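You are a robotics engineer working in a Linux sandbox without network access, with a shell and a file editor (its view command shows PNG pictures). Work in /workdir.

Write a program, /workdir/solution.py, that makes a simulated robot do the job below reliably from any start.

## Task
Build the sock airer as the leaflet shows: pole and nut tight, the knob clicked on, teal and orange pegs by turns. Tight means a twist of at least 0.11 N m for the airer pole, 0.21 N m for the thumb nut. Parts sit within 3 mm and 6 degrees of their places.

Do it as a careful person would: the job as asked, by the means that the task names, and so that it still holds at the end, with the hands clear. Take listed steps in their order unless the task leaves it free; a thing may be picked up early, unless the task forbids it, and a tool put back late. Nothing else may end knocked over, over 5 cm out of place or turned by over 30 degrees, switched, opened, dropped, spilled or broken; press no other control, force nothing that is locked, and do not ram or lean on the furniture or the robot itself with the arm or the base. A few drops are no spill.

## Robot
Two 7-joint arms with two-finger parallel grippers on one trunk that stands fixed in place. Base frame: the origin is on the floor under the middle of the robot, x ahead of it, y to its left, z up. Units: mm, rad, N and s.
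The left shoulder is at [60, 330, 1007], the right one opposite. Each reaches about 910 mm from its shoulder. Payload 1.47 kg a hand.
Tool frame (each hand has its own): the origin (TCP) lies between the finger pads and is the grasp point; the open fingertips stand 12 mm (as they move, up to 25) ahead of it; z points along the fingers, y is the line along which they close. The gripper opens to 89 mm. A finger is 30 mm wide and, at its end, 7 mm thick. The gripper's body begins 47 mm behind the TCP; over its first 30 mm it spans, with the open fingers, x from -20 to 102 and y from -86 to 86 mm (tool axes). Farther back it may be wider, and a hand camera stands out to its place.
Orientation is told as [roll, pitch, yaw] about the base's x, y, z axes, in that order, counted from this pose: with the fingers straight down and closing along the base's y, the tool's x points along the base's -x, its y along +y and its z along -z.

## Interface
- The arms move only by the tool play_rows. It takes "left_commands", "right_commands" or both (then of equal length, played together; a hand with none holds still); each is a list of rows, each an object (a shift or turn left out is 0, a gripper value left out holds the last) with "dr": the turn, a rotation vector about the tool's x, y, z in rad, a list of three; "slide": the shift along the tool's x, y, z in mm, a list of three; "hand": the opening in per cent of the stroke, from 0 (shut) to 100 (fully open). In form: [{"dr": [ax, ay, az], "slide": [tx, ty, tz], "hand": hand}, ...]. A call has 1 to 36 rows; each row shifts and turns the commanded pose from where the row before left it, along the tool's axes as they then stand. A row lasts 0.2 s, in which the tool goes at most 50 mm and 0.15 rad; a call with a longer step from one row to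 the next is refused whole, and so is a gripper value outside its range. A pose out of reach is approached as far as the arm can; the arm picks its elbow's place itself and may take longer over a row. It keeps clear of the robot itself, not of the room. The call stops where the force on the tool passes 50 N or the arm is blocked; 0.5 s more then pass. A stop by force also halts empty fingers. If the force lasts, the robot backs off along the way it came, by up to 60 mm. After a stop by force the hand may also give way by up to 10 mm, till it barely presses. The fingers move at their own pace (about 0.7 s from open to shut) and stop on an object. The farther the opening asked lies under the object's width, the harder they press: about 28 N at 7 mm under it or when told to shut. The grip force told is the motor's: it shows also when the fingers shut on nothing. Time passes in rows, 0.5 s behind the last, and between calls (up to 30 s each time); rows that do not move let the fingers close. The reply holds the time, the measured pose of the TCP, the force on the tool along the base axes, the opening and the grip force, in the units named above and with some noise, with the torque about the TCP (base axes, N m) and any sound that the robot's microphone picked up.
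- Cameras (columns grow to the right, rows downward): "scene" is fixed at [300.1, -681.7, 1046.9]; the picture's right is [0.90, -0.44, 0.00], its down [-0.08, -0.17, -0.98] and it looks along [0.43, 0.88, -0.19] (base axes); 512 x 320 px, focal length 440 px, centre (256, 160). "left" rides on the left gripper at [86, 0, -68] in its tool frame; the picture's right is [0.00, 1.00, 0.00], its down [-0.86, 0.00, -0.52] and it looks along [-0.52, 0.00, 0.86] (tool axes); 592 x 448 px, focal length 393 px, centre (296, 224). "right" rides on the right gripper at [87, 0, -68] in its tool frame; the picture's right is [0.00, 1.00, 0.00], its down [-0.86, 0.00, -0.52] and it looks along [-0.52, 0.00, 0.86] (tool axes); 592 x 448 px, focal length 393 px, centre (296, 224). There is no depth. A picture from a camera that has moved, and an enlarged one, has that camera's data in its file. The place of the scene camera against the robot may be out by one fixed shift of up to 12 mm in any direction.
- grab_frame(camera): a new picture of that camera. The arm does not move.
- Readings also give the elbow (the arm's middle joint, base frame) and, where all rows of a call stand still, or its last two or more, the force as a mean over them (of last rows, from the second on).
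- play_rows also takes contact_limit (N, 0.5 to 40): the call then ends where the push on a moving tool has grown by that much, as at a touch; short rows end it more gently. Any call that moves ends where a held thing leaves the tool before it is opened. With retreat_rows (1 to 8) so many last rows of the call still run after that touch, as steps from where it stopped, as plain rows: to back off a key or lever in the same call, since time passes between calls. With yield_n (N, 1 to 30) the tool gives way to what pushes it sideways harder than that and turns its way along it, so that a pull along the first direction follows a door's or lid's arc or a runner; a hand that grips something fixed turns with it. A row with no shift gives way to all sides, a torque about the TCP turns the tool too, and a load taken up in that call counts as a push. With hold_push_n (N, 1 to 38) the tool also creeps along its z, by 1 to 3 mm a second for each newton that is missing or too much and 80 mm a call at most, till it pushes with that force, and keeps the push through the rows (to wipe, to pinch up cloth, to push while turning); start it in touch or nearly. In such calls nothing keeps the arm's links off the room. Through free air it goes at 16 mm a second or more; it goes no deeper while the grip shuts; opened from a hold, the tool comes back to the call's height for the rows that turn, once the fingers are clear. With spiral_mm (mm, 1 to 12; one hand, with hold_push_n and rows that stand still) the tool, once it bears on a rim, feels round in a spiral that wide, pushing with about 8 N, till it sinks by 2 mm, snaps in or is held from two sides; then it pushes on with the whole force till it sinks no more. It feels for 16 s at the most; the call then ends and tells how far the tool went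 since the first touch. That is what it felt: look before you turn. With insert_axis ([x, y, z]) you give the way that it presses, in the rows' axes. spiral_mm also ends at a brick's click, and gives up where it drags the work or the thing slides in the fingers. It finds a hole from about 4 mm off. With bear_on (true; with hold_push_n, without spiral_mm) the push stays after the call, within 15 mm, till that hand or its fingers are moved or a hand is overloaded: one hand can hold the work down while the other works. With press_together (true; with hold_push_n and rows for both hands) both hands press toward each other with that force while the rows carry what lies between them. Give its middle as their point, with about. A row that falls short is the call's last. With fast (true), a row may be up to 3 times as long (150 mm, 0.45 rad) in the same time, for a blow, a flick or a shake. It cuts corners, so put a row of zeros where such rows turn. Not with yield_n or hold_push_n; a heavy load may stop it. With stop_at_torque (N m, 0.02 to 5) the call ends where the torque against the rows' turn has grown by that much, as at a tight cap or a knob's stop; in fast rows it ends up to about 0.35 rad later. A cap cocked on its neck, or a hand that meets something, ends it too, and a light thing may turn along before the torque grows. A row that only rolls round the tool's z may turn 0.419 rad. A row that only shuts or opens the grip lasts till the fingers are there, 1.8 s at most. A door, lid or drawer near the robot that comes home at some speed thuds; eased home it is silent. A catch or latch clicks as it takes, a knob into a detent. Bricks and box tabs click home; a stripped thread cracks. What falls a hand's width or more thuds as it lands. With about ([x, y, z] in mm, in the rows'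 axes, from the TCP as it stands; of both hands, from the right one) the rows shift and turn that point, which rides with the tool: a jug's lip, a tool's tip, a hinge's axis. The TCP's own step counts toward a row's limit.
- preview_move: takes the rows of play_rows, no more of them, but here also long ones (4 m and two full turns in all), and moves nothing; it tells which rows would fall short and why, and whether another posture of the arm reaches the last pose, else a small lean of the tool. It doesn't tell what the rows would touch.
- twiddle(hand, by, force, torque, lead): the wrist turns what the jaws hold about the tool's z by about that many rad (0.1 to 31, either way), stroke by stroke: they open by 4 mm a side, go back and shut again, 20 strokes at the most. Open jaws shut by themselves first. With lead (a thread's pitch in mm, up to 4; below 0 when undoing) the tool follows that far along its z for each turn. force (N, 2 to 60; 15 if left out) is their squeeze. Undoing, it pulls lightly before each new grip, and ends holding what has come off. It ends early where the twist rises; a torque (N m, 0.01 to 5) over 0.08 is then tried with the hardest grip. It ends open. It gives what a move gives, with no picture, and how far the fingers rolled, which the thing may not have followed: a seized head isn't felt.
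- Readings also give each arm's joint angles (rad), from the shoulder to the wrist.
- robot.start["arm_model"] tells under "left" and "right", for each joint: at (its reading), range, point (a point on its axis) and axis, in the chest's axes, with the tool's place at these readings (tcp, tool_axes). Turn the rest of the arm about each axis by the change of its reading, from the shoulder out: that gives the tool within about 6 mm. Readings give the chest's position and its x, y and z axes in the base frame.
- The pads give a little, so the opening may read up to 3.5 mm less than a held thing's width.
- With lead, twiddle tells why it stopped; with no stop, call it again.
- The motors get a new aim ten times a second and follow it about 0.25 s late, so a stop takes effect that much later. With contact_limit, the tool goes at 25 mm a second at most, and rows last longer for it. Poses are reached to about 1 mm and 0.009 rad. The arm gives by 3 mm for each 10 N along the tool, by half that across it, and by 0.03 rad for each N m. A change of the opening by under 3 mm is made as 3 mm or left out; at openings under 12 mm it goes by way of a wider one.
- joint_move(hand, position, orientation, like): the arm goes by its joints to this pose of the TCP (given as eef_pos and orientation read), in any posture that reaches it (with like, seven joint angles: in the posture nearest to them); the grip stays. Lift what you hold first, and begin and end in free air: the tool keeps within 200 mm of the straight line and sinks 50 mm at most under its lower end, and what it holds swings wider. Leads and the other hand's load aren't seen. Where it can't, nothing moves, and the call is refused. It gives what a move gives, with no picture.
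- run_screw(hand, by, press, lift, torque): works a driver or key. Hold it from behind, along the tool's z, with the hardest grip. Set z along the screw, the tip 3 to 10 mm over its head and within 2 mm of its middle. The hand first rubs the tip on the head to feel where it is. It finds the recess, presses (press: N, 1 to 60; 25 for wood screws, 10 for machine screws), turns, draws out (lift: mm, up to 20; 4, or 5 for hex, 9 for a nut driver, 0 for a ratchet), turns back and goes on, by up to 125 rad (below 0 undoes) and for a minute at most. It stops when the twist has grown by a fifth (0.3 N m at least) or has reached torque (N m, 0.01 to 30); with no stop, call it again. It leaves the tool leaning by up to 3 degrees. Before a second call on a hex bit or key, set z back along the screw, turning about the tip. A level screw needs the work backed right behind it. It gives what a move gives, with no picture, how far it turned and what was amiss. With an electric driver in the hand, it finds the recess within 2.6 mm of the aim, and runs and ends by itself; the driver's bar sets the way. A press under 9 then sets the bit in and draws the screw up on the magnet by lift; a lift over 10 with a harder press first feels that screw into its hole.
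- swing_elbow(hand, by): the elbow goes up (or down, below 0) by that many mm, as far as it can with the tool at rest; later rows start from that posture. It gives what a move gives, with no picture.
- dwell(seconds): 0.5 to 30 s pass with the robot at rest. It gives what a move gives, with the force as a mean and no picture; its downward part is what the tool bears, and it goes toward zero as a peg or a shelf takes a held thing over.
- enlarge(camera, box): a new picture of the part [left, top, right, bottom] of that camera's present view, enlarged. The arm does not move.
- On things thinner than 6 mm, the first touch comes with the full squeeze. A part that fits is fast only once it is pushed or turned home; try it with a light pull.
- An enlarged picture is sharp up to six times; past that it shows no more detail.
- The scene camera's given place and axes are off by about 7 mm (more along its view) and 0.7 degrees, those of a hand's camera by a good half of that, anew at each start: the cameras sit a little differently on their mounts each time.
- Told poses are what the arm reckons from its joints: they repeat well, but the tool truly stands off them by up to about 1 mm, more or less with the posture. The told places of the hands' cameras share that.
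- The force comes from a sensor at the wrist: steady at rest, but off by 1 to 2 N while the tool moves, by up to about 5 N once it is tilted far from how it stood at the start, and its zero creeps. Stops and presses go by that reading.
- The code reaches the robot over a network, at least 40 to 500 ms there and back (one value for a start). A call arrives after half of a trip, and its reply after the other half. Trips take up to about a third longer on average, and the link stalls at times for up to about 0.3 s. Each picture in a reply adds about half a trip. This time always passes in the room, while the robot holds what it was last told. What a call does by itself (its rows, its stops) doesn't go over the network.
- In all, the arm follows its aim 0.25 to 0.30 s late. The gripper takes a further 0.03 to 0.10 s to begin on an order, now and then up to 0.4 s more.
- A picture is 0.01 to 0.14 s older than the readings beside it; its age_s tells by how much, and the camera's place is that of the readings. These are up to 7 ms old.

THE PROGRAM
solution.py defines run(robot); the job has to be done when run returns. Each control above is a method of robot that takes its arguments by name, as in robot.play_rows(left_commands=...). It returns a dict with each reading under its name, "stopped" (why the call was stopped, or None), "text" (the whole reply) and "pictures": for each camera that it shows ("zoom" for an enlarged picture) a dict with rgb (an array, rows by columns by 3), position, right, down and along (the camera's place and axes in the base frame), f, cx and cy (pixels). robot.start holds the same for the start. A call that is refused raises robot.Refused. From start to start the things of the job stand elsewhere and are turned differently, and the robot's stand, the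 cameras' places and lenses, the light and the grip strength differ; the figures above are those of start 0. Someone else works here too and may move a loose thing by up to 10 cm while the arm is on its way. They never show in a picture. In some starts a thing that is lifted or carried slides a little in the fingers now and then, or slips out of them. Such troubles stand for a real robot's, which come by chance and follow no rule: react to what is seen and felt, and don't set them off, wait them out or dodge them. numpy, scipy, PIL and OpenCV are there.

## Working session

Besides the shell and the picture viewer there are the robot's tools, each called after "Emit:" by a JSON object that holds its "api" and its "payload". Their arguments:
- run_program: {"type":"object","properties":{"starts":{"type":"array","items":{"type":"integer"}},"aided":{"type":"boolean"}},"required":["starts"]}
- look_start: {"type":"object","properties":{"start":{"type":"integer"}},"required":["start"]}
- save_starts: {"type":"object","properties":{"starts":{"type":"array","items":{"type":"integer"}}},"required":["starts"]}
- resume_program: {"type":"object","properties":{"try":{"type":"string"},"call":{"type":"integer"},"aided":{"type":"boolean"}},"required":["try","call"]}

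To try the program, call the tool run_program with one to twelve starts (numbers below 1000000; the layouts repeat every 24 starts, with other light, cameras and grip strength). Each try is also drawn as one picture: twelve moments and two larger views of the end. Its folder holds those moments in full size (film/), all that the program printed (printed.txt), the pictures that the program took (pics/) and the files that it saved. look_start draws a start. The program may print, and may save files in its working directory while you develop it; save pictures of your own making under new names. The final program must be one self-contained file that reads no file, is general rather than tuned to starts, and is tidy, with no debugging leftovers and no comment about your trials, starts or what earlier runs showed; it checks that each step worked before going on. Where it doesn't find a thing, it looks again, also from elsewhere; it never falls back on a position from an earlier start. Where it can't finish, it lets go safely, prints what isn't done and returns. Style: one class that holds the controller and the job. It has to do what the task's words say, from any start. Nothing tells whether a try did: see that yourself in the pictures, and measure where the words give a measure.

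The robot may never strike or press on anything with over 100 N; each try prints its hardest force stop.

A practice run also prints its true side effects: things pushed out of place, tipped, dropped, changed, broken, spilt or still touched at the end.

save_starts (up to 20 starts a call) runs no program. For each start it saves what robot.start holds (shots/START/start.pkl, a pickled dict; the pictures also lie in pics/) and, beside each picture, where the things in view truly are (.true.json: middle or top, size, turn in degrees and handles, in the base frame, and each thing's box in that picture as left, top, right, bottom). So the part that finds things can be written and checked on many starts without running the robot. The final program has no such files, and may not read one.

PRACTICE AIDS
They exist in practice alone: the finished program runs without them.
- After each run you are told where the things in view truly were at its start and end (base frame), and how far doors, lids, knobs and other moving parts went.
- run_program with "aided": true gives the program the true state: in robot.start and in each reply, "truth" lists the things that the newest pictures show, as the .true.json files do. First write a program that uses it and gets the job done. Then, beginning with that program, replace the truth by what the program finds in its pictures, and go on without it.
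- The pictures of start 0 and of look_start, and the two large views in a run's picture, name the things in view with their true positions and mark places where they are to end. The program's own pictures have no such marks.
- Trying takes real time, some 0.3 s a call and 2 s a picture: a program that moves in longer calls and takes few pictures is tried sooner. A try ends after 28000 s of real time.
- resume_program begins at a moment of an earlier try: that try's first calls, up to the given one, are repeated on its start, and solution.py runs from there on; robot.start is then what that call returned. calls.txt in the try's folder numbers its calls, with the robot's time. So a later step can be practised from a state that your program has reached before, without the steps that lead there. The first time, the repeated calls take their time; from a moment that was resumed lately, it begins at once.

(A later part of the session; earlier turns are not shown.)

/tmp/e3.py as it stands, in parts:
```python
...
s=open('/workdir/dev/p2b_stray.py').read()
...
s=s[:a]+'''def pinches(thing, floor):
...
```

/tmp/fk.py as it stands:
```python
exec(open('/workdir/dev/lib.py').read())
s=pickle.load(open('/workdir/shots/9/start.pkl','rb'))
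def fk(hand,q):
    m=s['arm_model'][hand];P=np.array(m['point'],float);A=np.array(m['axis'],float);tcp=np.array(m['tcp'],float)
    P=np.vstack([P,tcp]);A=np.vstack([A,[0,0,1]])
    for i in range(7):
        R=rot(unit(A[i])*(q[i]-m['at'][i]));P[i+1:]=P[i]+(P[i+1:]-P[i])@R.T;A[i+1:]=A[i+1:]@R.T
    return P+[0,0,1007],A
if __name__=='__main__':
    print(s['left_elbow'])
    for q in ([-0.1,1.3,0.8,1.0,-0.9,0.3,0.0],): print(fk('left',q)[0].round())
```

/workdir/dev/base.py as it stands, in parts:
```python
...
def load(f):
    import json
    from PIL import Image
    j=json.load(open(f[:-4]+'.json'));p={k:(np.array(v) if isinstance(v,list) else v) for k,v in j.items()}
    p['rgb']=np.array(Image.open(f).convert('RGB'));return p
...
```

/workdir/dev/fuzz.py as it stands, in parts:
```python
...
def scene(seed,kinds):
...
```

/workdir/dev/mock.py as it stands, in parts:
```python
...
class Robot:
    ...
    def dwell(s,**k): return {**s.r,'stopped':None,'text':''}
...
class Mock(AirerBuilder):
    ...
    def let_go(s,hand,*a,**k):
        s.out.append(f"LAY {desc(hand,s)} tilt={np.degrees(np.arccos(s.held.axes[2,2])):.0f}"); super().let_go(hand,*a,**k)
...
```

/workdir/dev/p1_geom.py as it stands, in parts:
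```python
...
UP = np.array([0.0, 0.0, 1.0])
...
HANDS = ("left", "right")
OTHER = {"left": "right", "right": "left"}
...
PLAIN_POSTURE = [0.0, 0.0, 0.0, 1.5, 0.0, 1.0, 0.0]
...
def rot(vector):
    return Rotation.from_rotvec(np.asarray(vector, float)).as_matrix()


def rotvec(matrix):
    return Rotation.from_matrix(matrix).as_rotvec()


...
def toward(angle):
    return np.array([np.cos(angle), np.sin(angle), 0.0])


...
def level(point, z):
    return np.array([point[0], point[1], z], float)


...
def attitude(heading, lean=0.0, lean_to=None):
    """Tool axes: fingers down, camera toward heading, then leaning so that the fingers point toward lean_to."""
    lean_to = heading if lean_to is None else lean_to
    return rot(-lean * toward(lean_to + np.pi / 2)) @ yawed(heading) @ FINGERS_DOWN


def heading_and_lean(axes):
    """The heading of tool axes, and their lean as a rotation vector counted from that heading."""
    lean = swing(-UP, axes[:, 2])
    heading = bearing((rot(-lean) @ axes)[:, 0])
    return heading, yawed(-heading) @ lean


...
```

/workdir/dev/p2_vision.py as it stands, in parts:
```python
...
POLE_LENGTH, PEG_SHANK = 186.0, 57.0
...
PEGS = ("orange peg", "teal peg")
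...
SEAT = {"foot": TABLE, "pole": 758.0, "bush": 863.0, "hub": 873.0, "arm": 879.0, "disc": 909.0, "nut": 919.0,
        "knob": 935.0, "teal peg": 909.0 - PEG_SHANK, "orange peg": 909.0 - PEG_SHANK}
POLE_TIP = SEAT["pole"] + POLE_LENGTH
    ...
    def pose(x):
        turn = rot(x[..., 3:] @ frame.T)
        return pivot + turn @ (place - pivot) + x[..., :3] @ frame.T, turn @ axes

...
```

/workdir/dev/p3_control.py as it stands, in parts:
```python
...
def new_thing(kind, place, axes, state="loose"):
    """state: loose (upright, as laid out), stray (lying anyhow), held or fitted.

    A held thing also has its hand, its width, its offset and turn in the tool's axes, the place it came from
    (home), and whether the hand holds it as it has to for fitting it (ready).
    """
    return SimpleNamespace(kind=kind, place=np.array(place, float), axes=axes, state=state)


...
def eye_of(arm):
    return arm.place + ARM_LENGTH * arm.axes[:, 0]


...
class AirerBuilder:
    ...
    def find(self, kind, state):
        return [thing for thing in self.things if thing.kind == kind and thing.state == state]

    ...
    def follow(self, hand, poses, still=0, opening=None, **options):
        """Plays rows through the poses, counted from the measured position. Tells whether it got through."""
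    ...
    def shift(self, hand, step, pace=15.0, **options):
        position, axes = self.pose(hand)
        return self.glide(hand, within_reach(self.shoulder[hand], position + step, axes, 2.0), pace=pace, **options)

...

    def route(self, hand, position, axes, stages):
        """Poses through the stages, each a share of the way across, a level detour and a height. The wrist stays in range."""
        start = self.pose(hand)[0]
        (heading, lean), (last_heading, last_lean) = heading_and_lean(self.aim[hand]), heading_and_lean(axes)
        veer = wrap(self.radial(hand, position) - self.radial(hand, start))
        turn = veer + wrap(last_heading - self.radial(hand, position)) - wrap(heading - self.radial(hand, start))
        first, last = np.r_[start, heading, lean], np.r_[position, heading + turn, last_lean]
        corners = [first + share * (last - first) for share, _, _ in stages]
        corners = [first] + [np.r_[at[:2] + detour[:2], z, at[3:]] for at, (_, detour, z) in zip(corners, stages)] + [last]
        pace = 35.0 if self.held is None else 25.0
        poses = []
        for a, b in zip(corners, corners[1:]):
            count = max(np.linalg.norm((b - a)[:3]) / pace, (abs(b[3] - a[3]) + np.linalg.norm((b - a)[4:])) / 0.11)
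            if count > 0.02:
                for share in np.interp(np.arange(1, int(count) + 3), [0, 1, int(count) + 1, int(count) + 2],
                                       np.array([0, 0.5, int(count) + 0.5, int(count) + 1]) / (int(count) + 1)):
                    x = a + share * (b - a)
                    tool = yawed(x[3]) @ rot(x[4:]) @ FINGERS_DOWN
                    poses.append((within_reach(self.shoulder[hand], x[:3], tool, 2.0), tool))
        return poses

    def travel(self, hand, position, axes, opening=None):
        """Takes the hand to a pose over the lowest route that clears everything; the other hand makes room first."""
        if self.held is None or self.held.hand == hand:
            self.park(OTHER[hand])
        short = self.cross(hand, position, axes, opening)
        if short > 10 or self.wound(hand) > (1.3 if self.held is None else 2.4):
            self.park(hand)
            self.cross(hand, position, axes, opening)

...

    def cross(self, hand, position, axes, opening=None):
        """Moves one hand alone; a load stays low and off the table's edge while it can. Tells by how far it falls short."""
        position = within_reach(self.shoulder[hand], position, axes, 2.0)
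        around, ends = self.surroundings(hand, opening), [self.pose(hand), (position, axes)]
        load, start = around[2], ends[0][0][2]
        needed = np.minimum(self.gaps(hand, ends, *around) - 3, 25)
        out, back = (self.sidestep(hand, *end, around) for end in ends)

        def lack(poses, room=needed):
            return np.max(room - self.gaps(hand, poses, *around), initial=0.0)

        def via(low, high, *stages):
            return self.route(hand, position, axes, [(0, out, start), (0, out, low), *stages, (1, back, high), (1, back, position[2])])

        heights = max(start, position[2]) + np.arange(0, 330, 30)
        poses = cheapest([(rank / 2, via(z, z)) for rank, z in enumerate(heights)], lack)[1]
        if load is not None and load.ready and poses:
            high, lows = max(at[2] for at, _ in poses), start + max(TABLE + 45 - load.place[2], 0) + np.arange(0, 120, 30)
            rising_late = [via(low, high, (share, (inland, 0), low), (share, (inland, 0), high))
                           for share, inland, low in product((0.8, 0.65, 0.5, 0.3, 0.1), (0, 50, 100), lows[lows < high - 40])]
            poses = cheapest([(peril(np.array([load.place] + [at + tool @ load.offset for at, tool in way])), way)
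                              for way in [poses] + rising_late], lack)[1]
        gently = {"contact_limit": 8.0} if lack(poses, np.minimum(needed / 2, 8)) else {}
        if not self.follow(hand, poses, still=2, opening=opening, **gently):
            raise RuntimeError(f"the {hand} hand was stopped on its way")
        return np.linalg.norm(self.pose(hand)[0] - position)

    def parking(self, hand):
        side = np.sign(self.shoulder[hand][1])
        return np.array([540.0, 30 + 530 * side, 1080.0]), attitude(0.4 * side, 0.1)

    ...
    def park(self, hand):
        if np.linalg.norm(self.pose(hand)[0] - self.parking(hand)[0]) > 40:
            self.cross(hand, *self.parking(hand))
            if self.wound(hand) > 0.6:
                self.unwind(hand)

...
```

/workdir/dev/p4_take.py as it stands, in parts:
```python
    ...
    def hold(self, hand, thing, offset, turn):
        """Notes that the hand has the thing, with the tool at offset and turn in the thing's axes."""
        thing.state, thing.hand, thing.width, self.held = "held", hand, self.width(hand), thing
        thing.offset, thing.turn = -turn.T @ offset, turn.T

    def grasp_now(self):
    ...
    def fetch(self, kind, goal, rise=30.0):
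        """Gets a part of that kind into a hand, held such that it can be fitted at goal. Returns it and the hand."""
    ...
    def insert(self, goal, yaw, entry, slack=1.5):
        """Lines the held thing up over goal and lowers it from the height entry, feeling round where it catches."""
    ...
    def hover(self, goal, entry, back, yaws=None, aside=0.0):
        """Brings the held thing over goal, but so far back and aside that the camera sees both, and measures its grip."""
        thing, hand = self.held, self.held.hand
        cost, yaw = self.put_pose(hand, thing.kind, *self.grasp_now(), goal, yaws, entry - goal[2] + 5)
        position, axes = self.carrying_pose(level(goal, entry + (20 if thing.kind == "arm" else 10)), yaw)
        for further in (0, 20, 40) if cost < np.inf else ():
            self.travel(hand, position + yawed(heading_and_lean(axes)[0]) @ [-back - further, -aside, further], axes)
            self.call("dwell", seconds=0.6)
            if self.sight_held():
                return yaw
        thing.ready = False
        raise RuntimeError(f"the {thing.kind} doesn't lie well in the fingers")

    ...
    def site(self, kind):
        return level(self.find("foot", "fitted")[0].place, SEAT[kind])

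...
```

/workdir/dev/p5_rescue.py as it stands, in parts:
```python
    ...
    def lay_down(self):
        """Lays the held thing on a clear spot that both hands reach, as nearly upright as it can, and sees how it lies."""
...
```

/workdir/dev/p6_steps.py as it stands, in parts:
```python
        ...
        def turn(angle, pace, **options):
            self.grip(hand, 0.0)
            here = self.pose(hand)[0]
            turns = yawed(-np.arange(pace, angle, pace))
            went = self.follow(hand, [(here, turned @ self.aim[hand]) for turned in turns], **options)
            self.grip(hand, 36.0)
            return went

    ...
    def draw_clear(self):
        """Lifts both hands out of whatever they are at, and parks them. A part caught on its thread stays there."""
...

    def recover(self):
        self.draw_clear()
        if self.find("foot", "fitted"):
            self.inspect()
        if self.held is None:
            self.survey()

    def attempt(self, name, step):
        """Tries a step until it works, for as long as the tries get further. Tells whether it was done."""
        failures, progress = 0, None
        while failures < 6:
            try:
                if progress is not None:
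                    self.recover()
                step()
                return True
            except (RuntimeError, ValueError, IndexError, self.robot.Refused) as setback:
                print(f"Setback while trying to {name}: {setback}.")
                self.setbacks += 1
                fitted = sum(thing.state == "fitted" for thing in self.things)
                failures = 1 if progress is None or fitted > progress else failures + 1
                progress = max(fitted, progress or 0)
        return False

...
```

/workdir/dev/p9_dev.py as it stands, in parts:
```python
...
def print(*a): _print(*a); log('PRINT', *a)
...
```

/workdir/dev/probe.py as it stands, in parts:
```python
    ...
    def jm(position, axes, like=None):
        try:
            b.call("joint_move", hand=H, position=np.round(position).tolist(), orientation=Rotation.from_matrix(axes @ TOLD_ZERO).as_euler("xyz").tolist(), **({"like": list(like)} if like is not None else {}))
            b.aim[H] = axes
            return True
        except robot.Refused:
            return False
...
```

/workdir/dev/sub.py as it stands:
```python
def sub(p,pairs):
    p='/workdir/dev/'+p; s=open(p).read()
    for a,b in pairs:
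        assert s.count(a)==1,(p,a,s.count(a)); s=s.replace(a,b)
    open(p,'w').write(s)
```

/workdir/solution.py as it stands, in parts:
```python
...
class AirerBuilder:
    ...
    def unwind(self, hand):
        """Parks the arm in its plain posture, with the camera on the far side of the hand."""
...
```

```bash
cd /workdir; python dev/probe.py <<'E'
P, A = b.parking(H)
axes = attitude(0.75, 0.75)
poses = b.route(H, np.array([715.0, 110, 975]), axes, [(0, 0 * UP, 980), (1, 0 * UP, 980)])
b.follow(H, poses, still=2)
k = int(np.argmin([np.linalg.norm(p - b.pose(H)[0]) for p, _ in poses])); print(k, len(poses))
b.follow(H, poses[:k][::-1][:3], still=2)
if not jm(P, A, PLAIN_POSTURE):
    if k > 3: b.follow(H, poses[:k][::-1][3:], still=2)
    b.park(H)
b.cross(H, np.array([715.0, 110, 975]), axes)
E
grep -n '"pole": turned_part' -A6 dev/p2_vision.py
```

```text
137:    "pole": turned_part(
138-        [(9, 0), (9, 104), (5, 104.01), (5, 159.3), (4, 160), (4, 184.5), (3, POLE_LENGTH)],
139-        creases=[(3, POLE_LENGTH, 0)], count=1, rest=748.0, colour="white",
140-        paint=np.outer(np.arange(15, 100, 12), UP),
141-        template=np.vstack([segment((0, r * s, a), (0, r * s, b), (0, s, 0), n) for s in (-1, 1)
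142-                            for r, a, b, n in ((9, 4, 100, 16), (5, 125, 158, 4))]
143-                           + [np.roll(circle(9, 0, 24), 5, axis=0)[:10]]),
```

Emit:
{"api": "resume_program", "payload": {"try": "053_start338", "call": 268}}

```text
start 338: the program ran to its end; ended at 812 s after 12 calls; force stops 0; side effects: airer pole is still touched; picture: runs/059_start338/film.png
truly, at the start (base frame, mm): airer foot middle [762.0, 229.0, 756.0], turned -56.0 degrees; bearing bush middle [825.0, -53.0, 753.0], turned -75.0 degrees; airer hub middle [618.0, 45.0, 752.0], turned -58.0 degrees; airer arm middle [547.0, 449.0, 762.0], turned -90.0 degrees; dolly peg middle [678.0, -131.0, 781.0], turned -80.0 degrees; airer arm middle [588.0, 449.0, 762.0], turned -90.0 degrees; dolly peg middle [685.0, -170.0, 781.0], turned -80.0 degrees; airer arm middle [630.0, 449.0, 762.0], turned -90.0 degrees; dolly peg middle [692.0, -210.0, 781.0], turned -80.0 degrees; airer arm middle [672.0, 448.0, 762.0], turned -90.0 degrees; dolly peg middle [717.0, -124.0, 781.0], turned -80.0 degrees; airer arm middle [714.0, 448.0, 762.0], turned -90.0 degrees; dolly peg middle [724.0, -163.0, 781.0], turned -80.0 degrees; airer arm middle [756.0, 448.0, 762.0], turned -90.0 degrees; dolly peg middle [731.0, -202.0, 781.0], turned -80.0 degrees; clamp disc middle [809.0, 10.0, 753.0], turned -75.0 degrees
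truly, at the end (base frame, mm): airer foot middle [659.0, 190.0, 756.0], turned -58.0 degrees; bearing bush middle [825.0, -53.0, 753.0], turned -75.0 degrees; airer hub middle [623.0, 25.0, 752.0], turned -60.0 degrees; airer arm middle [547.0, 449.0, 762.0], turned -90.0 degrees; dolly peg middle [678.0, -131.0, 781.0], turned -80.0 degrees; airer arm middle [588.0, 449.0, 762.0], turned -90.0 degrees; dolly peg middle [685.0, -170.0, 781.0], turned -80.0 degrees; airer arm middle [630.0, 449.0, 762.0], turned -90.0 degrees; dolly peg middle [692.0, -210.0, 781.0], turned -80.0 degrees; airer arm middle [672.0, 448.0, 762.0], turned -90.0 degrees; dolly peg middle [717.0, -124.0, 781.0], turned -80.0 degrees; airer arm middle [714.0, 448.0, 762.0], turned -90.0 degrees; dolly peg middle [724.0, -163.0, 781.0], turned -80.0 degrees; airer arm middle [756.0, 448.0, 762.0], turned -90.0 degrees; dolly peg middle [731.0, -202.0, 781.0], turned -80.0 degrees; clamp disc middle [809.0, 10.0, 753.0], turned -75.0 degrees
start [624.0, -34.0, 980.0] [1.2, 0.65, -0.94] [2.4, -0.9, -1.9, 2.27, -0.22, -0.51, -1.64] [271.0, -454.0, 1177.0]
play_rows24 [676.0, 46.0, 981.0] [0.54, 0.74, -1.74] [3.06, -1.14, -1.64, 1.26, 1.5, -0.88, -2.98] [331.0, -299.0, 1127.0]
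    [' far as the arm can: row 12 (row 12: joint 1 at its end (1 is at the shoulder); short by 8.0 mm and 0.052 rad)'] None
10 22
play_rows5 [660.0, 23.0, 980.0] [0.75, 0.72, -1.49] [2.83, -1.08, -1.62, 1.66, 1.28, -0.76, -2.82] [323.0, -361.0, 1142.0]
REF [540.0, -500.0, 1080.0] it found no way there; no
play_rows9 [627.0, -31.0, 980.0] [1.17, 0.65, -0.97] [2.38, -1.25, -1.53, 2.2, 0.62, -0.58, -2.65] [297.0, -483.0, 1101.0]
play_rows34 [550.0, -447.0, 1080.0] [0.11, 0.18, 2.99] [2.45, -0.78, -1.88, 1.0, 2.22, -1.66, -2.73] [259.0, -429.0, 1205.0]
play_rows6 [540.0, -492.0, 1080.0] [0.02, 0.11, 2.78] [2.78, -0.73, -3.01, 0.65, 3.03, -1.66, -3.05] [281.0, -405.0, 1191.0]
    [' the arm can: row 4 (row 4: joint 3, 5, 6, 7 at its end (1 is at the shoulder); short by 7.0 mm and 0.035 rad)'] None
REF [540.0, -500.0, 1080.0] it found no way there; no
REF [540.0, -500.0, 1095.0] it found no way there; no
REF [540.0, -500.0, 1110.0] it found no way there; no
play_rows25 [636.0, -165.0, 1080.0] [0.0, 0.47, -2.91] [3.06, -1.03, -1.48, 0.76, 1.67, -1.6, -2.66] [312.0, -299.0, 1162.0]
    ['far as the arm can: row 11 (row 11: joint 1 at its end (1 is at the shoulder); short by 25.0 mm and 0.052 rad)'] None
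```

```bash
cd /workdir; cat dev/tsite.py; ls dev | tr '\n' ' '; nproc
```

```text
import sys
args=sys.argv[1:]; sys.argv=sys.argv[:1]
exec(open('/workdir/dev/mock.py').read())
from multiprocessing import Pool
LAY=pickle.load(open('/workdir/dev/layouts.pkl','rb')); LAY[7]=[(k,np.array([866.,-130,748]) if k=='pole' else p,a) for k,p,a in LAY[7]]
def peril0(places):
    reach = 40 + 0.5 * (places[1:, 2] - TABLE)
    return np.linalg.norm(np.diff(places, axis=0), axis=1) @ np.exp((TABLE_EDGE - places[1:, 0]) / reach) / 100
class M(Mock):
    def follow(s,hand,poses,still=0,opening=None,**k):
        if k.get('contact_limit')==8.: s.notes.append('TIGHT')
        if s.held is not None and s.held.hand==hand and poses:
            if s.held.state=='held' and 'contact_limit' not in k: s.risk[s.held.kind[-3:]]+=peril0(np.array([s.held.place]+[p+a@s.held.offset for p,a in poses]))
        return super().follow(hand,poses,still,opening,**k)
    def take(s,hand,thing,lean):
        c=s.pick_pose(hand,thing,lean)[0]; s.hands+=hand[0]
        if c>15: s.notes.append(f'pick {thing.kind[-4:]}{hand[0]}{lean}:{c:.0f}')
        super().take(hand,thing,lean)
    def insert(s,goal,yaw,entry,slack=1.5):
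        h=s.held.hand; sp=s.spare(h,*s.carrying_pose(level(goal,entry+4),yaw)); c=s.put_pose(h,s.held.kind,*s.grasp_now(),goal,[yaw],entry-goal[2]+5)[0]
        if sp<20 or c>23: s.notes.append(f'put {s.held.kind[-4:]}{h[0]} sp{sp:.0f} c{c:.0f}')
        super().insert(goal,yaw,entry,slack)
    def sight_held(s):
        if s.held.kind=='pole': s.notes.append(f'hover{s.held.place[:2].round().astype(int)}')
        return super().sight_held()
    def snatch(s,*a): s.notes.append('SNATCH'); return super().snatch(*a)
    def inspect(s): pass
    def screw(s,kind,*a): s.find(kind,'fitted')[0].place=s.site(kind)
    def tighten_pole(s): pass
    def fit_knob(s): s.thread_on('knob','nut',5.)
    def let_go(s,hand,*a,**k): AirerBuilder.let_go(s,hand,*a,**k)
def one(k):
    d=M(Robot()); d.out=[]; d.notes=[]; d.hands=''; d.risk=Counter(); t=time.process_time()
    for h in HANDS: d.unwind(h)
    d.things=[new_thing(*t) for t in LAY[k]]; d.supports=supports_under(d.things)
    try:
        for name,step in d.steps()[1:]: step()
    except Exception as e: d.notes.append('FAIL '+name+' '+repr(e))
    return f"{k} {d.site('foot')[:2].round().astype(int)} {d.hands} cpu{time.process_time()-t:.0f} {' | '.join(d.notes)}",d.risk
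tot=Counter(); ks=[int(a) for a in args] or sorted(LAY)
with Pool(2) as p:
    for o,r in p.imap(one,ks): print(o,flush=True); tot.update(r)
print({k:round(float(v)/len(ks),2) for k,v in tot.items()})
__pycache__ base.py build.sh calls.py drops.py ev.sh exp.py fk.py fuzz.py layouts.pkl layouts.py lg.sh lib.py mock.py opts.py p1_geom.py p2_vision.py p2b_stray.py p3_control.py p4_take.py p5_rescue.py p6_steps.py p9_dev.py pics.py probe.py stack.py sub.py texp.py tloc.py tloc2.py tlow.py tpeg.py tpeg2.py tsite.py tsurv.py ttight.py vis0.py 2
```

```bash
cd /workdir; cat dev/mock.py; cat dev/fuzz.py
```

```text
import os,sys,pickle,glob,time,traceback
os.system('cd /workdir/'+os.environ.get('SRC','dev')+' && cat p1_geom.py p2_vision.py p2b_stray.py p3_control.py p4_take.py p5_rescue.py p6_steps.py > /tmp/mock_sol.py')
exec(compile(open('/tmp/mock_sol.py').read(),'/tmp/mock_sol.py','exec'))
np.set_printoptions(precision=2,suppress=True,linewidth=170)
class Robot:
    class Refused(Exception): pass
    def __init__(s):
        s.start=pickle.load(open(sorted(glob.glob('/workdir/shots/*/start.pkl'))[0],'rb')); s.r=dict(s.start); s.next_width=None; s.rows=0
    def play_rows(s,left_commands=None,right_commands=None,**k):
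        h='left' if left_commands else 'right'
        p=np.array(s.r[h+'_eef_pos'],float); R=Rotation.from_euler('xyz',s.r[h+'_orientation']).as_matrix()@TOLD_ZERO
        for row in left_commands or right_commands:
            s.rows+=1
            assert np.linalg.norm(row.get('slide',[0,0,0]))<=50 and np.linalg.norm(row.get('dr',[0,0,0]))<=.15,row
            p=p+R@np.array(row.get('slide',[0,0,0]),float); R=R@rot(row.get('dr',[0,0,0]))
            if 'hand' in row:
                assert 0<=row['hand']<=100
                s.r[h+'_grip_width']=row['hand']*STROKE/100 if row['hand'] or s.next_width is None else s.next_width
        s.r[h+'_eef_pos']=p.tolist(); s.r[h+'_orientation']=Rotation.from_matrix(R@TOLD_ZERO).as_euler('xyz').tolist()
        s.r[h+'_joint angles']=PLAIN_POSTURE
        return {**s.r,'stopped':None,'text':''}
    def dwell(s,**k): return {**s.r,'stopped':None,'text':''}
    def joint_move(s,hand,position,orientation,like):
        s.r[hand+'_eef_pos']=position; s.r[hand+'_orientation']=orientation; return s.dwell()
def fit(views,kind,place,axes,*a,**k): return SimpleNamespace(place=place,axes=axes,support=1.,count=300,seen=[0,0])
def desc(hand,d):
    p,R=d.pose(hand); return f"{hand[0]}{p.round().astype(int)} lean={np.arccos(-R[2,2]):.2f} roll={wrap(heading_and_lean(R)[0]-d.radial(hand,p)):.1f} spare={d.spare(hand,p,R):.0f}"
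class Mock(AirerBuilder):
    def look(s,*a): return None
    def close_on(s,hand,thing,position,width,play,back):
        s.robot.next_width=width-1; super().close_on(hand,thing,position,width,play,back); s.last=thing
        cl=[c for c in s.clouds(thing)]
        s.out.append(f"GRIP {desc(hand,s)} w={width} gap={s.gaps(hand,[s.pose(hand)],width+10,cl).min():.0f}")
    def hand_over(s,ways):
        s.robot.next_width=PARTS[s.held.kind].width-1; oh=s.hold; 
        def hold(hand,*a):
            if hand!=s.held.hand: s.out.append(f'OVER at {s.held.place.round()} low={min(lowest(*s.hand_body(h)) for h in HANDS):.0f} '+desc('left',s)+' '+desc('right',s))
            oh(hand,*a)
        s.hold=hold
        try: return super().hand_over(ways)
        finally: del s.hold
    def let_go(s,hand,*a,**k):
        s.out.append(f"LAY {desc(hand,s)} tilt={np.degrees(np.arccos(s.held.axes[2,2])):.0f}"); super().let_go(hand,*a,**k)
    def locate(s,kind,lead,axes):
        t=s.last; s.look_round(lead,60); axes=t.axes
        if kind in TWO_FACED and axes[2,2]<0: t.place,axes=t.place+PARTS[kind].height*axes[:,2],axes@FINGERS_DOWN
        th=new_thing(kind,t.place,axes,'stray'); th.place=th.place-(cloud_of(th)[:,2].min()-TABLE)*UP; s.things.append(th)
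for run in sys.argv[1:]:
    for f in sorted(glob.glob(f'/workdir/runs/031_start{run}/case_*.loc')):
        kind,place,axes,sup=pickle.load(open(f,'rb'))
        if sup<.55: continue
        c=pickle.load(open(f[:-4]+'.pkl','rb'))
        ck=pickle.load(open(min(glob.glob(os.path.dirname(f)+'/ck_*'),key=lambda f:float(os.path.basename(f).split('_')[1])),'rb'))[1]
        d=Mock(Robot()); d.out=[]; d.supports=supports_under(ck['things'])
        for h in HANDS: d.unwind(h)
        d.things=[new_thing(t.kind,t.place,t.axes,t.state) for t in c['things']]
        th=new_thing(kind,place,axes,'stray')
        if kind in TWO_FACED and axes[2,2]<0: th.place,th.axes=place+PARTS[kind].height*axes[:,2],axes@FINGERS_DOWN
        above=cloud_of(th)[:,2].min()-TABLE; th.place=th.place-(above if above<1.5 else 0)*UP
        d.things=[t for t in d.things if t.kind!=kind or t.state=='fitted' or kind in PEGS+('arm',)]+[th]
        goal=d.site(kind) if kind not in PEGS else level(eye_of(d.find('arm','fitted')[0]),SEAT[kind])
        t0=time.process_time(); head=f'{run}/{f[-5]} {kind} {th.place.round().astype(int)} tilt={np.degrees(np.arccos(th.axes[2,2])):.0f}'
        try:
            got,_=d.fetch(kind,goal,67 if kind in PEGS else 30); res='ok' if got is th or got.home is None else 'OTHER'
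        except RuntimeError as e: res=str(e)
        except Exception: res=traceback.format_exc()[-600:]
        print(f"{head} -> {res} cpu={time.process_time()-t0:.0f} rows={d.robot.rows}",*d.out,sep='\n     ',flush=True)
def from_ck(run,k=-1):
    f=sorted(glob.glob(f'/workdir/runs/{run}*/ck_*.pkl'),key=lambda f:float(os.path.basename(f).split('_')[1]))[k]
    i,state=pickle.load(open(f,'rb')); d=Mock(Robot()); d.out=[]
    for h in HANDS: d.unwind(h)
    for key in ('things','supports','misses','mount'): setattr(d,key,state[key])
    return d
import sys
args=sys.argv[1:]; sys.argv=sys.argv[:1]
exec(open('/workdir/dev/mock.py').read())
from multiprocessing import Pool
LAY=pickle.load(open('/workdir/dev/layouts.pkl','rb')); LAY[7]=[(k,np.array([866.,-130,748]) if k=='pole' else p,a) for k,p,a in LAY[7]]
ORDER=['foot','pole','bush','hub','arm','disc','nut','knob','teal peg']
class M(Mock):
    def follow(s,hand,poses,still=0,opening=None,**k):
        if k.get('contact_limit')==8.: s.out.append('TIGHT')
        return super().follow(hand,poses,still,opening,**k)
    def take(s,hand,thing,lean):
        s.out.append(f'TAKE{hand[0]}{s.pick_pose(hand,thing,lean)[0]:.0f}'); super().take(hand,thing,lean)
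def scene(seed,kinds):
    rng=np.random.default_rng(seed); k=rng.choice(sorted(LAY)); kind=rng.choice(kinds)
    d=M(Robot()); d.out=[]
    for h in HANDS: d.unwind(h)
    d.things=[new_thing(*t) for t in LAY[k]]; d.supports=supports_under(d.things); site=d.choose_site()
    for t in d.in_the_way(site): t.place=level((600,-70) if t.kind=='nut' else (540,-130) if t.kind=='knob' else (620,0),740)
    home=[t for t in d.things if t.kind==kind][rng.integers(PARTS[kind].count)]; n=0
    for t in d.things:
        o=ORDER.index(t.kind) if t.kind in ORDER else 9
        if o<ORDER.index(kind) or (t.kind==kind=='arm' and t is not home and rng.random()<.5):
            t.state='fitted'; t.place=level(site,SEAT[t.kind])
            if t.kind=='arm': t.axes=yawed(.3+n*np.pi/3); t.place=t.place+20*t.axes[:,0]; n+=1
    d.things.remove(home) if False else None
    d.things=[t for t in d.things if t is not home and not(t.kind==kind and t.state=='loose')]
    ups={'arm':[unit([-.178,0,1]),unit([1e-3,0,-1]),UPRIGHT[1],-UPRIGHT[1]],'pole':[UPRIGHT[0]],'teal peg':[unit([1,0,.06])],
         'knob':[unit([1,0,.22]),unit([1,0,.22]),UP],'nut':[UP,unit([1e-3,0,-1]),unit([1,0,1.5])]}.get(kind,[UP,unit([1e-3,0,-1])])
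    pts=np.vstack(d.clouds()); pts=pts[pts[:,2]<790]
    while True:
        axes=yawed(rng.uniform(0,7))@rot(swing(ups[rng.integers(len(ups))],UP)); p=home.place+rng.uniform(0,1)*(site-home.place)+rng.normal(size=3)*70
        th=new_thing(kind,p-axes@middle_of(kind),axes,'stray'); th.place[2]-=cloud_of(th)[:,2].min()-TABLE; c=cloud_of(th)
        if p[0]>500 and c[:,0].max()<880 and np.linalg.norm(c[:,None,:2]-pts[::2,:2],axis=2).min()>5: break
    d.things.append(th); return d,th,k
def one(seed):
    d,th,k=scene(seed,KINDS); kind=th.kind; t0=time.process_time()
    head=f'{seed} L{k} {kind} {(th.place+th.axes@middle_of(kind))[:2].round().astype(int)} t{np.degrees(np.arccos(np.clip(th.axes[2,2],-1,1))):.0f}'
    goal=d.site(kind) if kind not in PEGS else level(eye_of(d.find('arm','fitted')[seed%6]),SEAT[kind])
    try:
        d.fetch(kind,goal,67 if kind in PEGS else 30); d.hover(goal,POLE_TIP if kind!='pole' else 772,40.); res='ok'
    except RuntimeError as e: res=str(e)
    except Exception: res=traceback.format_exc()[-900:]
    return res=='ok' and 'TIGHT' not in d.out,f"{head} -> {res} cpu={time.process_time()-t0:.0f} "+' '.join(o.split()[0] for o in d.out)
KINDS=[a for a in args if a in PARTS] or ORDER[1:]+['arm','teal peg','teal peg']
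nums=[int(a) for a in args if a.isdigit()]
if __name__=='__main__' and nums:
    ok=0
    with Pool(2) as p:
        for good,o in p.imap(one,range(*nums)):
            ok+=good
            if not good or 'v' in args: print(o,flush=True)
    print('ok',ok,'of',len(range(*nums)))
```

```bash
cd /workdir; cat > dev/seqs.py <<'E'
import sys,copy,json
A=sys.argv[1:]; sys.argv=sys.argv[:1]
exec(open('/workdir/dev/fuzz.py').read())
class S(M):
    def follow(s,hand,poses,still=0,opening=None,**k):
        if poses:
            if np.linalg.norm(s.pose(hand)[0]-s.parking(hand)[0])<5 and not(s.held is not None and s.held.hand==hand): s.seq[hand]=[]
            s.seq[hand].append(list(poses))
        return super().follow(hand,poses,still,opening,**k)
def rows(d,hand):
    poses=[d.parking(hand)]+[p for c in d.seq[hand] for p in c]
    def err(i):
        (a,Ra),(b,Rb),(c,Rc)=poses[i-1:i+2]; t=rotvec(Rc@Ra.T)
        if np.linalg.norm(t)>1.2: return 1e9
        return min(np.linalg.norm(a+s*(c-a)-b)+200*np.linalg.norm(rotvec(rot(s*t)@Ra@Rb.T)) for s in np.linspace(0,1,9))
    e=[1e10]+[err(i) for i in range(1,len(poses)-1)]+[1e10]
    while len(poses)>37 or min(e)<2:
        i=int(np.argmin(e)); poses.pop(i); e.pop(i)
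        for j in (i-1,i):
            if 0<j<len(poses)-1: e[j]=err(j)
    return [np.r_[np.round(Ra.T@(b-a),1),np.round(rotvec(Ra.T@Rb),3)].tolist() for (a,Ra),(b,Rb) in zip(poses,poses[1:])]
def finish(d,kind,goal):
    if kind=='pole': yaw=d.hover(goal,772,10.,aside=100.); d.insert(goal,yaw,772,99)
    elif kind=='arm':
        yaw=.3+np.pi/3*(5-d.seed%(6-len(d.find('arm','fitted')))); g=goal+20*toward(yaw); d.hover(g,897,27.,[yaw]); d.insert(g,yaw,897,99)
    else:
        top=POLE_TIP if kind not in PEGS else SEAT[kind]+PEG_SHANK; yaw=d.hover(goal,top,40.); d.insert(goal,yaw,top,99)
def job(seed):
    d,th,k=scene(seed,A[2:]); d.__class__=S; d.seed=seed; d.seq={h:[] for h in HANDS}; kind=th.kind
    goal=d.site(kind) if kind not in PEGS else level(eye_of(d.find('arm','fitted')[seed%6]),SEAT[kind])
    out=[]
    try:
        _,hand=d.fetch(kind,goal,67 if kind in PEGS else 30); over=d.out[-1].startswith('OVER')
        tag=f"{seed}{kind[0]}"
        if over: out.append((tag,'giver',OTHER[hand],rows(d,OTHER[hand])))
        for v in ('direct','park','mid') if over and 'ALL' not in os.environ else ('direct',) if over else ('other',):
            e=copy.deepcopy(d); side=np.sign(d.shoulder[hand][1])
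            if v=='park': e.park(hand)
            if v=='mid': e.cross(hand,np.array([600.,260*side,1080]),attitude(0.,.3))
            finish(e,kind,goal); out.append((tag,v,hand,rows(e,hand)))
    except RuntimeError as x: print(seed,x)
    return out
with Pool(2) as p: R=[x for o in p.imap(job,range(int(A[0]),int(A[1]))) for x in o]
json.dump(R,open('/tmp/seqs.json','w')); print(Counter((r[0][-1],r[1],r[2]) for r in R))
E
time python dev/seqs.py 0 60 pole arm
```

```text
Counter({('a', 'giver', 'right'): 26, ('a', 'direct', 'left'): 26, ('a', 'park', 'left'): 26, ('a', 'mid', 'left'): 26, ('p', 'giver', 'left'): 17, ('p', 'direct', 'right'): 17, ('p', 'park', 'right'): 17, ('p', 'mid', 'right'): 17, ('p', 'giver', 'right'): 9, ('p', 'direct', 'left'): 9, ('p', 'park', 'left'): 9, ('p', 'mid', 'left'): 9, ('a', 'other', 'left'): 8})
real	3m26.356s
user	6m34.396s
sys	0m0.803s
```

```bash
cd /workdir; cat > dev/mkprev.sh <<'E'
#!/bin/bash
cd /workdir
( echo "SEQS = $(cat /tmp/seqs.json)"; cat <<'F'
import json
b.call = call
for h in HANDS: b.unwind(h)
out = []
for tag, v, hand, rows in SEQS:
    try: t = robot.preview_move(**{hand + "_commands": [{"slide": r[:3], "dr": r[3:]} for r in rows]})["text"]
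    except robot.Refused as e: t = "REFUSED " + str(e)
    out.append((tag, v, hand, len(rows), t))
json.dump(out, open("prev.json", "w"))
F
) | python dev/probe.py
E
chmod +x dev/mkprev.sh; dev/mkprev.sh; ls -la solution.py
```

```text
-rw-r--r-- 1 agent agent 408203 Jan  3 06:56 solution.py
```

Emit:
{"api": "resume_program", "payload": {"try": "053_start338", "call": 2}}

```text
start 338: the program ran to its end; ended at 61 s after 220 calls; force stops 0; side effects: none; picture: runs/060_start338/film.png
truly, at the start (base frame, mm): airer foot middle [762.0, 229.0, 756.0], turned -56.0 degrees; bearing bush middle [825.0, -53.0, 753.0], turned -75.0 degrees; airer hub middle [618.0, 45.0, 752.0], turned -58.0 degrees; airer arm middle [547.0, 449.0, 762.0], turned -90.0 degrees; dolly peg middle [678.0, -131.0, 781.0], turned -80.0 degrees; airer arm middle [588.0, 449.0, 762.0], turned -90.0 degrees; dolly peg middle [685.0, -170.0, 781.0], turned -80.0 degrees; airer arm middle [630.0, 449.0, 762.0], turned -90.0 degrees; dolly peg middle [692.0, -210.0, 781.0], turned -80.0 degrees; airer arm middle [672.0, 448.0, 762.0], turned -90.0 degrees; dolly peg middle [717.0, -124.0, 781.0], turned -80.0 degrees; airer arm middle [714.0, 448.0, 762.0], turned -90.0 degrees; dolly peg middle [724.0, -163.0, 781.0], turned -80.0 degrees; airer arm middle [756.0, 448.0, 762.0], turned -90.0 degrees; dolly peg middle [731.0, -202.0, 781.0], turned -80.0 degrees; clamp disc middle [809.0, 10.0, 753.0], turned -75.0 degrees
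truly, at the end (base frame, mm): airer foot middle [762.0, 229.0, 756.0], turned -56.0 degrees; bearing bush middle [825.0, -53.0, 753.0], turned -75.0 degrees; airer hub middle [618.0, 45.0, 752.0], turned -58.0 degrees; airer arm middle [547.0, 449.0, 762.0], turned -90.0 degrees; dolly peg middle [678.0, -131.0, 781.0], turned -80.0 degrees; airer arm middle [588.0, 449.0, 762.0], turned -90.0 degrees; dolly peg middle [685.0, -170.0, 781.0], turned -80.0 degrees; airer arm middle [630.0, 449.0, 762.0], turned -90.0 degrees; dolly peg middle [692.0, -210.0, 781.0], turned -80.0 degrees; airer arm middle [672.0, 448.0, 762.0], turned -90.0 degrees; dolly peg middle [717.0, -124.0, 781.0], turned -80.0 degrees; airer arm middle [714.0, 448.0, 762.0], turned -90.0 degrees; dolly peg middle [724.0, -163.0, 781.0], turned -80.0 degrees; airer arm middle [756.0, 448.0, 762.0], turned -90.0 degrees; dolly peg middle [731.0, -202.0, 781.0], turned -80.0 degrees; clamp disc middle [809.0, 10.0, 753.0], turned -75.0 degrees
start [540.0, -500.0, 1080.0] [0.0, 0.1, 2.74] [-0.03, 0.02, -0.31, 1.72, 0.0, 1.3, 0.06] [115.0, -348.0, 1299.0]
```

```bash
cd /workdir; python - <<'E'
import json,glob,re
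from collections import Counter
R=json.load(open(sorted(glob.glob('runs/*/prev.json'))[-1]))
print(Counter(re.sub(r'[\d.]+','#',r[4])[:60] for r in R).most_common(6))
print([r for r in R if len(r[4])>200][:2])
E
```

```text
[('every row is in reach', 207), ('right hand would fall short: row #, # (row #: the arm is str', 3), ('right hand would fall short: row #, #, #, #, #, #, #, #, #, ', 3), ('left hand would fall short: row #, #, #, #, #, #, #, #, #, #', 1), ('right hand would fall short: row #, # (row #: joint # at its', 1), ('right hand would fall short: row # (row #: joint #, # at its', 1)]
[['0a', 'direct', 'left', 36, 'left hand would fall short: row 19, 20, 21, 22, 23, 24, 25, 26, 27, 28, 29, 30, 31, 32, 33, 34, 35, 36 (row 19: the arm is stretched; short by 6.0 mm and 0.14 rad; another posture of the arm reaches the last pose)'], ['13a', 'giver', 'right', 36, 'right hand would fall short: row 19, 20, 21, 22, 23, 24, 25, 26, 27, 28, 29, 30, 31, 32, 33, 34, 35, 36 (row 19: joint 6, 7 at its end (1 is at the shoulder); short by 10.0 mm and 0.157 rad; another posture of the arm reaches the last pose)']]
```

```bash
cd /workdir; cat > dev/rprev.py <<'E'
import json,glob,re
from collections import Counter
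R=json.load(open(sorted(glob.glob('/workdir/runs/*/prev.json'))[-1]))
print(Counter((r[1],r[4].startswith('every')) for r in R))
for r in R:
    if not r[4].startswith('every'):
        n=re.findall(r'\d+',r[4].split('(')[0]); print(*r[:4],n[0],'-',n[-1],r[4].split('(',1)[1][8:].replace('(1 is at the shoulder)','')[:62])
E
python dev/rprev.py; cat dev/fk.py | head -30
```

```text
Counter({('park', True): 51, ('mid', True): 51, ('direct', True): 50, ('giver', True): 47, ('other', True): 8, ('giver', False): 5, ('direct', False): 2, ('park', False): 1, ('mid', False): 1})
0a direct left 36 19 - 36 the arm is stretched; short by 6.0 mm and 0.14 rad; another po
2p direct right 24 10 - 11 the arm is stretched; short by 19.0 mm and 0.0 rad; another po
2p park right 36 10 - 11 the arm is stretched; short by 19.0 mm and 0.0 rad; another po
2p mid right 36 10 - 11 the arm is stretched; short by 19.0 mm and 0.0 rad; another po
13a giver right 36 19 - 36 joint 6, 7 at its end ; short by 10.0 mm and 0.157 rad; anothe
16a giver right 36 25 - 36 joint 6 at its end ; short by 7.0 mm and 0.0 rad; another post
17a giver right 36 36 - 36 joint 6, 7 at its end ; short by 8.0 mm and 0.017 rad; another
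21a giver right 36 19 - 36 joint 6, 7 at its end ; short by 9.0 mm and 0.122 rad; another
47a giver right 36 20 - 36 joint 6, 7 at its end ; short by 45.0 mm and 0.576 rad; anothe
exec(open('/workdir/dev/lib.py').read())
S=pickle.load(open(sorted(glob.glob('/workdir/shots/*/start.pkl'))[0],'rb'))
def fk(hand,q):
    m=S['arm_model'][hand]; R=np.eye(3); t=np.zeros(3); out=[]
    for a,at,p,ax in zip(q,m['at'],np.array(m['point'],float),np.array(m['axis'],float)):
        out.append(R@p+t); r=rot((a-at)*ax); t=t+R@(p-r@p); R=R@r
    return np.array(out+[R@np.array(m['tcp'],float)+t])+S['chest position']
if len(sys.argv)>2: print(fk(sys.argv[1],np.array(sys.argv[2].split(),float)).round().astype(int).tolist())
```

```bash
cd /workdir/dev; grep -n "self.route(\|\.home" p*.py | cut -c1-110; python - <<'E'
exec(open('/workdir/dev/sub.py').read())
sub('p3_control.py',[
('''    def route(self, hand, position, axes, stages):
        """Poses through the stages, each a share of the way across, a level detour and a height. The wrist stays in range."""
        start = self.pose(hand)[0]
        (heading, lean), (last_heading, last_lean) = heading_and_lean(self.aim[hand]), heading_and_lean(axes)
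''','''    def route(self, hand, start, first_axes, position, axes, stages):
        """Poses through the stages, each a share of the way across, a level detour and a height. The wrist stays in range."""
        (heading, lean), (last_heading, last_lean) = heading_and_lean(first_axes), heading_and_lean(axes)
'''),
('''    def travel(self, hand, position, axes, opening=None):
        """Takes the hand to a pose over the lowest route that clears everything; the other hand makes room first."""
        if self.held is None or self.held.hand == hand:
            self.park(OTHER[hand])
        short = self.cross(hand, position, axes, opening)
''','''    def jams(self, hand, poses):
        """Whether the arm, from its present posture, would fall short along the poses or from there to its parking place."""
        height = max(poses[-1][0][2], self.parking(hand)[0][2])
        poses = poses + self.route(hand, *poses[-1], *self.parking(hand), [(0, 0 * UP, height), (1, 0 * UP, height)])
        poses = [(self.pose(hand)[0], self.aim[hand])] + poses[::-(len(poses) // 36 + 1)][::-1]
        rows = [{"slide": (aim.T @ (b - a)).tolist(), "dr": rotvec(aim.T @ axes).tolist()}
                for (a, aim), (b, axes) in zip(poses, poses[1:])]
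        return "fall short" in self.robot.preview_move(**{f"{hand}_commands": rows})["text"]

    def travel(self, hand, position, axes, opening=None):
        """Takes the hand to a pose over the lowest route that clears everything; the other hand makes room first.

        An arm that would jam or wind itself up on the direct way goes by its parking place, where it unwinds.
        """
        loaded = self.held is not None and self.held.hand == hand
        if loaded or self.held is None:
            self.park(OTHER[hand])
        short = self.cross(hand, position, axes, opening, wary=loaded and self.held.home is None)
'''),
('''    def cross(self, hand, position, axes, opening=None):''','''    def cross(self, hand, position, axes, opening=None, wary=False):'''),
('''            return self.route(hand, position, axes, [(0, out, start), (0, out, low), *stages, (1, back, high), (1, back, position[2])])
''','''            stages = [(0, out, start), (0, out, low), *stages, (1, back, high), (1, back, position[2])]
            return self.route(hand, ends[0][0], self.aim[hand], position, axes, stages)
'''),
('''        gently = {"contact_limit": 8.0} if''','''        if wary and poses and self.jams(hand, poses):
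            return np.inf
        gently = {"contact_limit": 8.0} if'''),
('''    (home), and whether the hand holds it as it has to for fitting it (ready).''','''    (home), whether the hand holds it as it has to for fitting it (ready), and the setbacks that this grip has seen.'''),
])
sub('p4_take.py',[('''        thing.offset, thing.turn = -turn.T @ offset, turn.T
''','''        thing.offset, thing.turn, thing.setbacks = -turn.T @ offset, turn.T, 0
''')])
sub('p5_rescue.py',[('''        thing.ready = False
        self.shift(hand, 12''','''        thing.ready, thing.home = False, None
        self.shift(hand, 12''')])
sub('p6_steps.py',[('''    def recover(self):
        self.draw_clear()
''','''    def recover(self):
        """Gets the hands clear and looks at everything anew. A grip that keeps failing is given up for a fresh one."""
        self.draw_clear()
        if self.held is not None:
            self.held.setbacks += 1
            if self.held.setbacks > 2:
                self.lay_down()
''')])
E
grep -h "Setback" ../runs/04[5-9]*/printed.txt ../runs/05[0-3]*/printed.txt | sed 's/.*: //' | sort | uniq -c | sort -rn | head -24
```

```text
p3_control.py:239:            return self.route(hand, position, axes, [(0, out, start), (0, out, low), *stages
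p4_take.py:80:        thing.ready, thing.home = True, thing.place if laid_out else None
p4_take.py:206:            if self.held.ready and self.held.home is not None:
p4_take.py:207:                self.set_down(self.held.home)
p5_rescue.py:218:        thing.ready, thing.home, self.misses[thing.kind, "hand over"] = True, None, 0
     10 no loose pole is to be seen.
      8 no loose arm is to be seen.
      7 no loose orange peg is to be seen.
      7 no loose knob is to be seen.
      6 no loose teal peg is to be seen.
      4 the orange peg slipped out of the fingers.
      4 the fingers missed the hub.
      4 the airer's foot isn't where it was.
      3 the teal peg slipped out of the fingers.
      3 the pole slipped out of the fingers.
      3 the nut slipped out of the fingers.
      3 the fingers missed the nut.
      3 the arm slipped out of the fingers.
      3 the arm isn't where it was.
      3 the airer's arm isn't where it was.
      2 the knob slipped out of the fingers.
      2 the fingers missed the knob.
      2 the fingers missed the foot.
      2 the fingers missed the bush.
      2 the disc slipped out of the fingers.
      1 the right hand doesn't reach its place.
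      1 the pole doesn't lie well in the fingers.
      1 the orange peg doesn't go home.
      1 the left hand was stopped on its way.
```

```bash
cd /workdir; sed -i 's/while failures < 6:/while failures < 8:/' dev/p6_steps.py
python - <<'E'
s=open('/workdir/dev/mock.py').read()
s=s.replace("    def dwell(s,**k)","    jam=False\n    def preview_move(s,left_commands=None,right_commands=None):\n        r=left_commands or right_commands; assert 1<=len(r)<=36 and sum(np.linalg.norm(x['slide']) for x in r)<4000 and sum(np.linalg.norm(x['dr']) for x in r)<12.5\n        return {'text':'fall short' if s.jam else ''}\n    def dwell(s,**k)",1)
open('/workdir/dev/mock.py','w').write(s)
s=open('/workdir/dev/seqs.py').read()
a,b=s.index("class S(M)"),s.index("def rows")
s=s[:a]+'''class S(M):
    def follow(s,hand,poses,still=0,opening=None,**k):
        loaded=s.held is not None and s.held.hand==hand
        if poses: s.seq[hand].append(list(poses)); s.had[hand]|=loaded
        r=super().follow(hand,poses,still,opening,**k)
        if np.linalg.norm(s.pose(hand)[0]-s.parking(hand)[0])<5 and not loaded: s.flush(hand)
        return r
    def flush(s,hand):
        if s.had[hand]: s.got.append((hand,rows(s,hand)))
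        s.seq[hand]=[]; s.had[hand]=False
    def look_round(s,*a):
        for h in HANDS: s.park(h)
'''+s[b:]
a,b=s.index("def job"),s.index("with Pool")
s=s[:a]+'''def job(seed):
    out=[]
    for v in ('direct','park'):
        d,th,k=scene(seed,A[2:]); d.__class__=S; d.seed=seed; d.seq={h:[] for h in HANDS}; d.had=dict.fromkeys(HANDS,False); d.got=[]; kind=th.kind; d.robot.jam=v=='park'
        goal=d.site(kind) if kind not in PEGS else level(eye_of(d.find('arm','fitted')[seed%6]),SEAT[kind])
        try:
            _,hand=d.fetch(kind,goal,67 if kind in PEGS else 30); finish(d,kind,goal); d.let_go(hand,40.,'fitted',60.); d.park(hand)
        except RuntimeError as x: print(seed,x)
        out+=[(f"{seed}{kind[0]}{i}",v,h,r) for i,(h,r) in enumerate(d.got)]
    return out
'''+s[b:].replace("(r[0][-1],r[1],r[2])","(r[0][-2],r[1])")
open('/workdir/dev/seqs.py','w').write(s)
E
time timeout 570 python dev/seqs.py 0 70 pole arm; cp /tmp/seqs.json /tmp/s1.json
```

```text
Counter({('a', 'direct'): 99, ('a', 'park'): 99, ('p', 'direct'): 62, ('p', 'park'): 62})
real	6m39.930s
user	12m57.007s
sys	0m1.583s
```

```bash
cd /workdir; time timeout 570 python dev/seqs.py 100 150 "teal peg" "teal peg" knob nut; python - <<'E'
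import json
json.dump(json.load(open('/tmp/s1.json'))+json.load(open('/tmp/seqs.json')),open('/tmp/all.json','w'))
E
cp /tmp/all.json /tmp/seqs.json; dev/mkprev.sh; ls -la solution.py
```

```text
135 no hand can get at the part
135 no hand can get at the part
Counter({('n', 'direct'): 43, ('n', 'park'): 43, ('t', 'direct'): 38, ('t', 'park'): 38, ('k', 'direct'): 27, ('k', 'park'): 27})
-rw-r--r-- 1 agent agent 885021 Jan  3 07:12 solution.py
real	6m18.916s
user	12m24.253s
sys	0m0.330s
```

Emit:
{"api": "resume_program", "payload": {"try": "053_start338", "call": 2}}

```text
start 338: the program ran to its end; ended at 137 s after 542 calls; force stops 0; side effects: none; picture: runs/061_start338/film.png
truly, at the start (base frame, mm): airer foot middle [762.0, 229.0, 756.0], turned -56.0 degrees; bearing bush middle [825.0, -53.0, 753.0], turned -75.0 degrees; airer hub middle [618.0, 45.0, 752.0], turned -58.0 degrees; airer arm middle [547.0, 449.0, 762.0], turned -90.0 degrees; dolly peg middle [678.0, -131.0, 781.0], turned -80.0 degrees; airer arm middle [588.0, 449.0, 762.0], turned -90.0 degrees; dolly peg middle [685.0, -170.0, 781.0], turned -80.0 degrees; airer arm middle [630.0, 449.0, 762.0], turned -90.0 degrees; dolly peg middle [692.0, -210.0, 781.0], turned -80.0 degrees; airer arm middle [672.0, 448.0, 762.0], turned -90.0 degrees; dolly peg middle [717.0, -124.0, 781.0], turned -80.0 degrees; airer arm middle [714.0, 448.0, 762.0], turned -90.0 degrees; dolly peg middle [724.0, -163.0, 781.0], turned -80.0 degrees; airer arm middle [756.0, 448.0, 762.0], turned -90.0 degrees; dolly peg middle [731.0, -202.0, 781.0], turned -80.0 degrees; clamp disc middle [809.0, 10.0, 753.0], turned -75.0 degrees
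truly, at the end (base frame, mm): airer foot middle [762.0, 229.0, 756.0], turned -56.0 degrees; bearing bush middle [825.0, -53.0, 753.0], turned -75.0 degrees; airer hub middle [618.0, 45.0, 752.0], turned -58.0 degrees; airer arm middle [547.0, 449.0, 762.0], turned -90.0 degrees; dolly peg middle [678.0, -131.0, 781.0], turned -80.0 degrees; airer arm middle [588.0, 449.0, 762.0], turned -90.0 degrees; dolly peg middle [685.0, -170.0, 781.0], turned -80.0 degrees; airer arm middle [630.0, 449.0, 762.0], turned -90.0 degrees; dolly peg middle [692.0, -210.0, 781.0], turned -80.0 degrees; airer arm middle [672.0, 448.0, 762.0], turned -90.0 degrees; dolly peg middle [717.0, -124.0, 781.0], turned -80.0 degrees; airer arm middle [714.0, 448.0, 762.0], turned -90.0 degrees; dolly peg middle [724.0, -163.0, 781.0], turned -80.0 degrees; airer arm middle [756.0, 448.0, 762.0], turned -90.0 degrees; dolly peg middle [731.0, -202.0, 781.0], turned -80.0 degrees; clamp disc middle [809.0, 10.0, 753.0], turned -75.0 degrees
start [540.0, -500.0, 1080.0] [0.0, 0.1, 2.74] [-0.03, 0.02, -0.31, 1.72, 0.0, 1.3, 0.06] [115.0, -348.0, 1299.0]
```

```bash
cd /workdir; python dev/rprev.py
```

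```text
Counter({('park', True): 268, ('direct', True): 264, ('direct', False): 5, ('park', False): 1})
0a2 direct left 36 17 - 36 the arm is stretched; short by 6.0 mm and 0.14 rad; another po
2p1 direct right 34 10 - 11 the arm is stretched; short by 19.0 mm and 0.0 rad; another po
2p1 park right 36 8 - 8 he arm is stretched; short by 19.0 mm and 0.0 rad; another pos
17a0 direct right 36 36 - 36 joint 6, 7 at its end ; short by 8.0 mm and 0.017 rad; another
39a1 direct right 36 32 - 36 joint 5, 6 at its end ; short by 12.0 mm and 0.105 rad; anothe
125n2 direct right 36 36 - 36 joint 6 at its end ; short by 6.0 mm and 0.017 rad; another po
```

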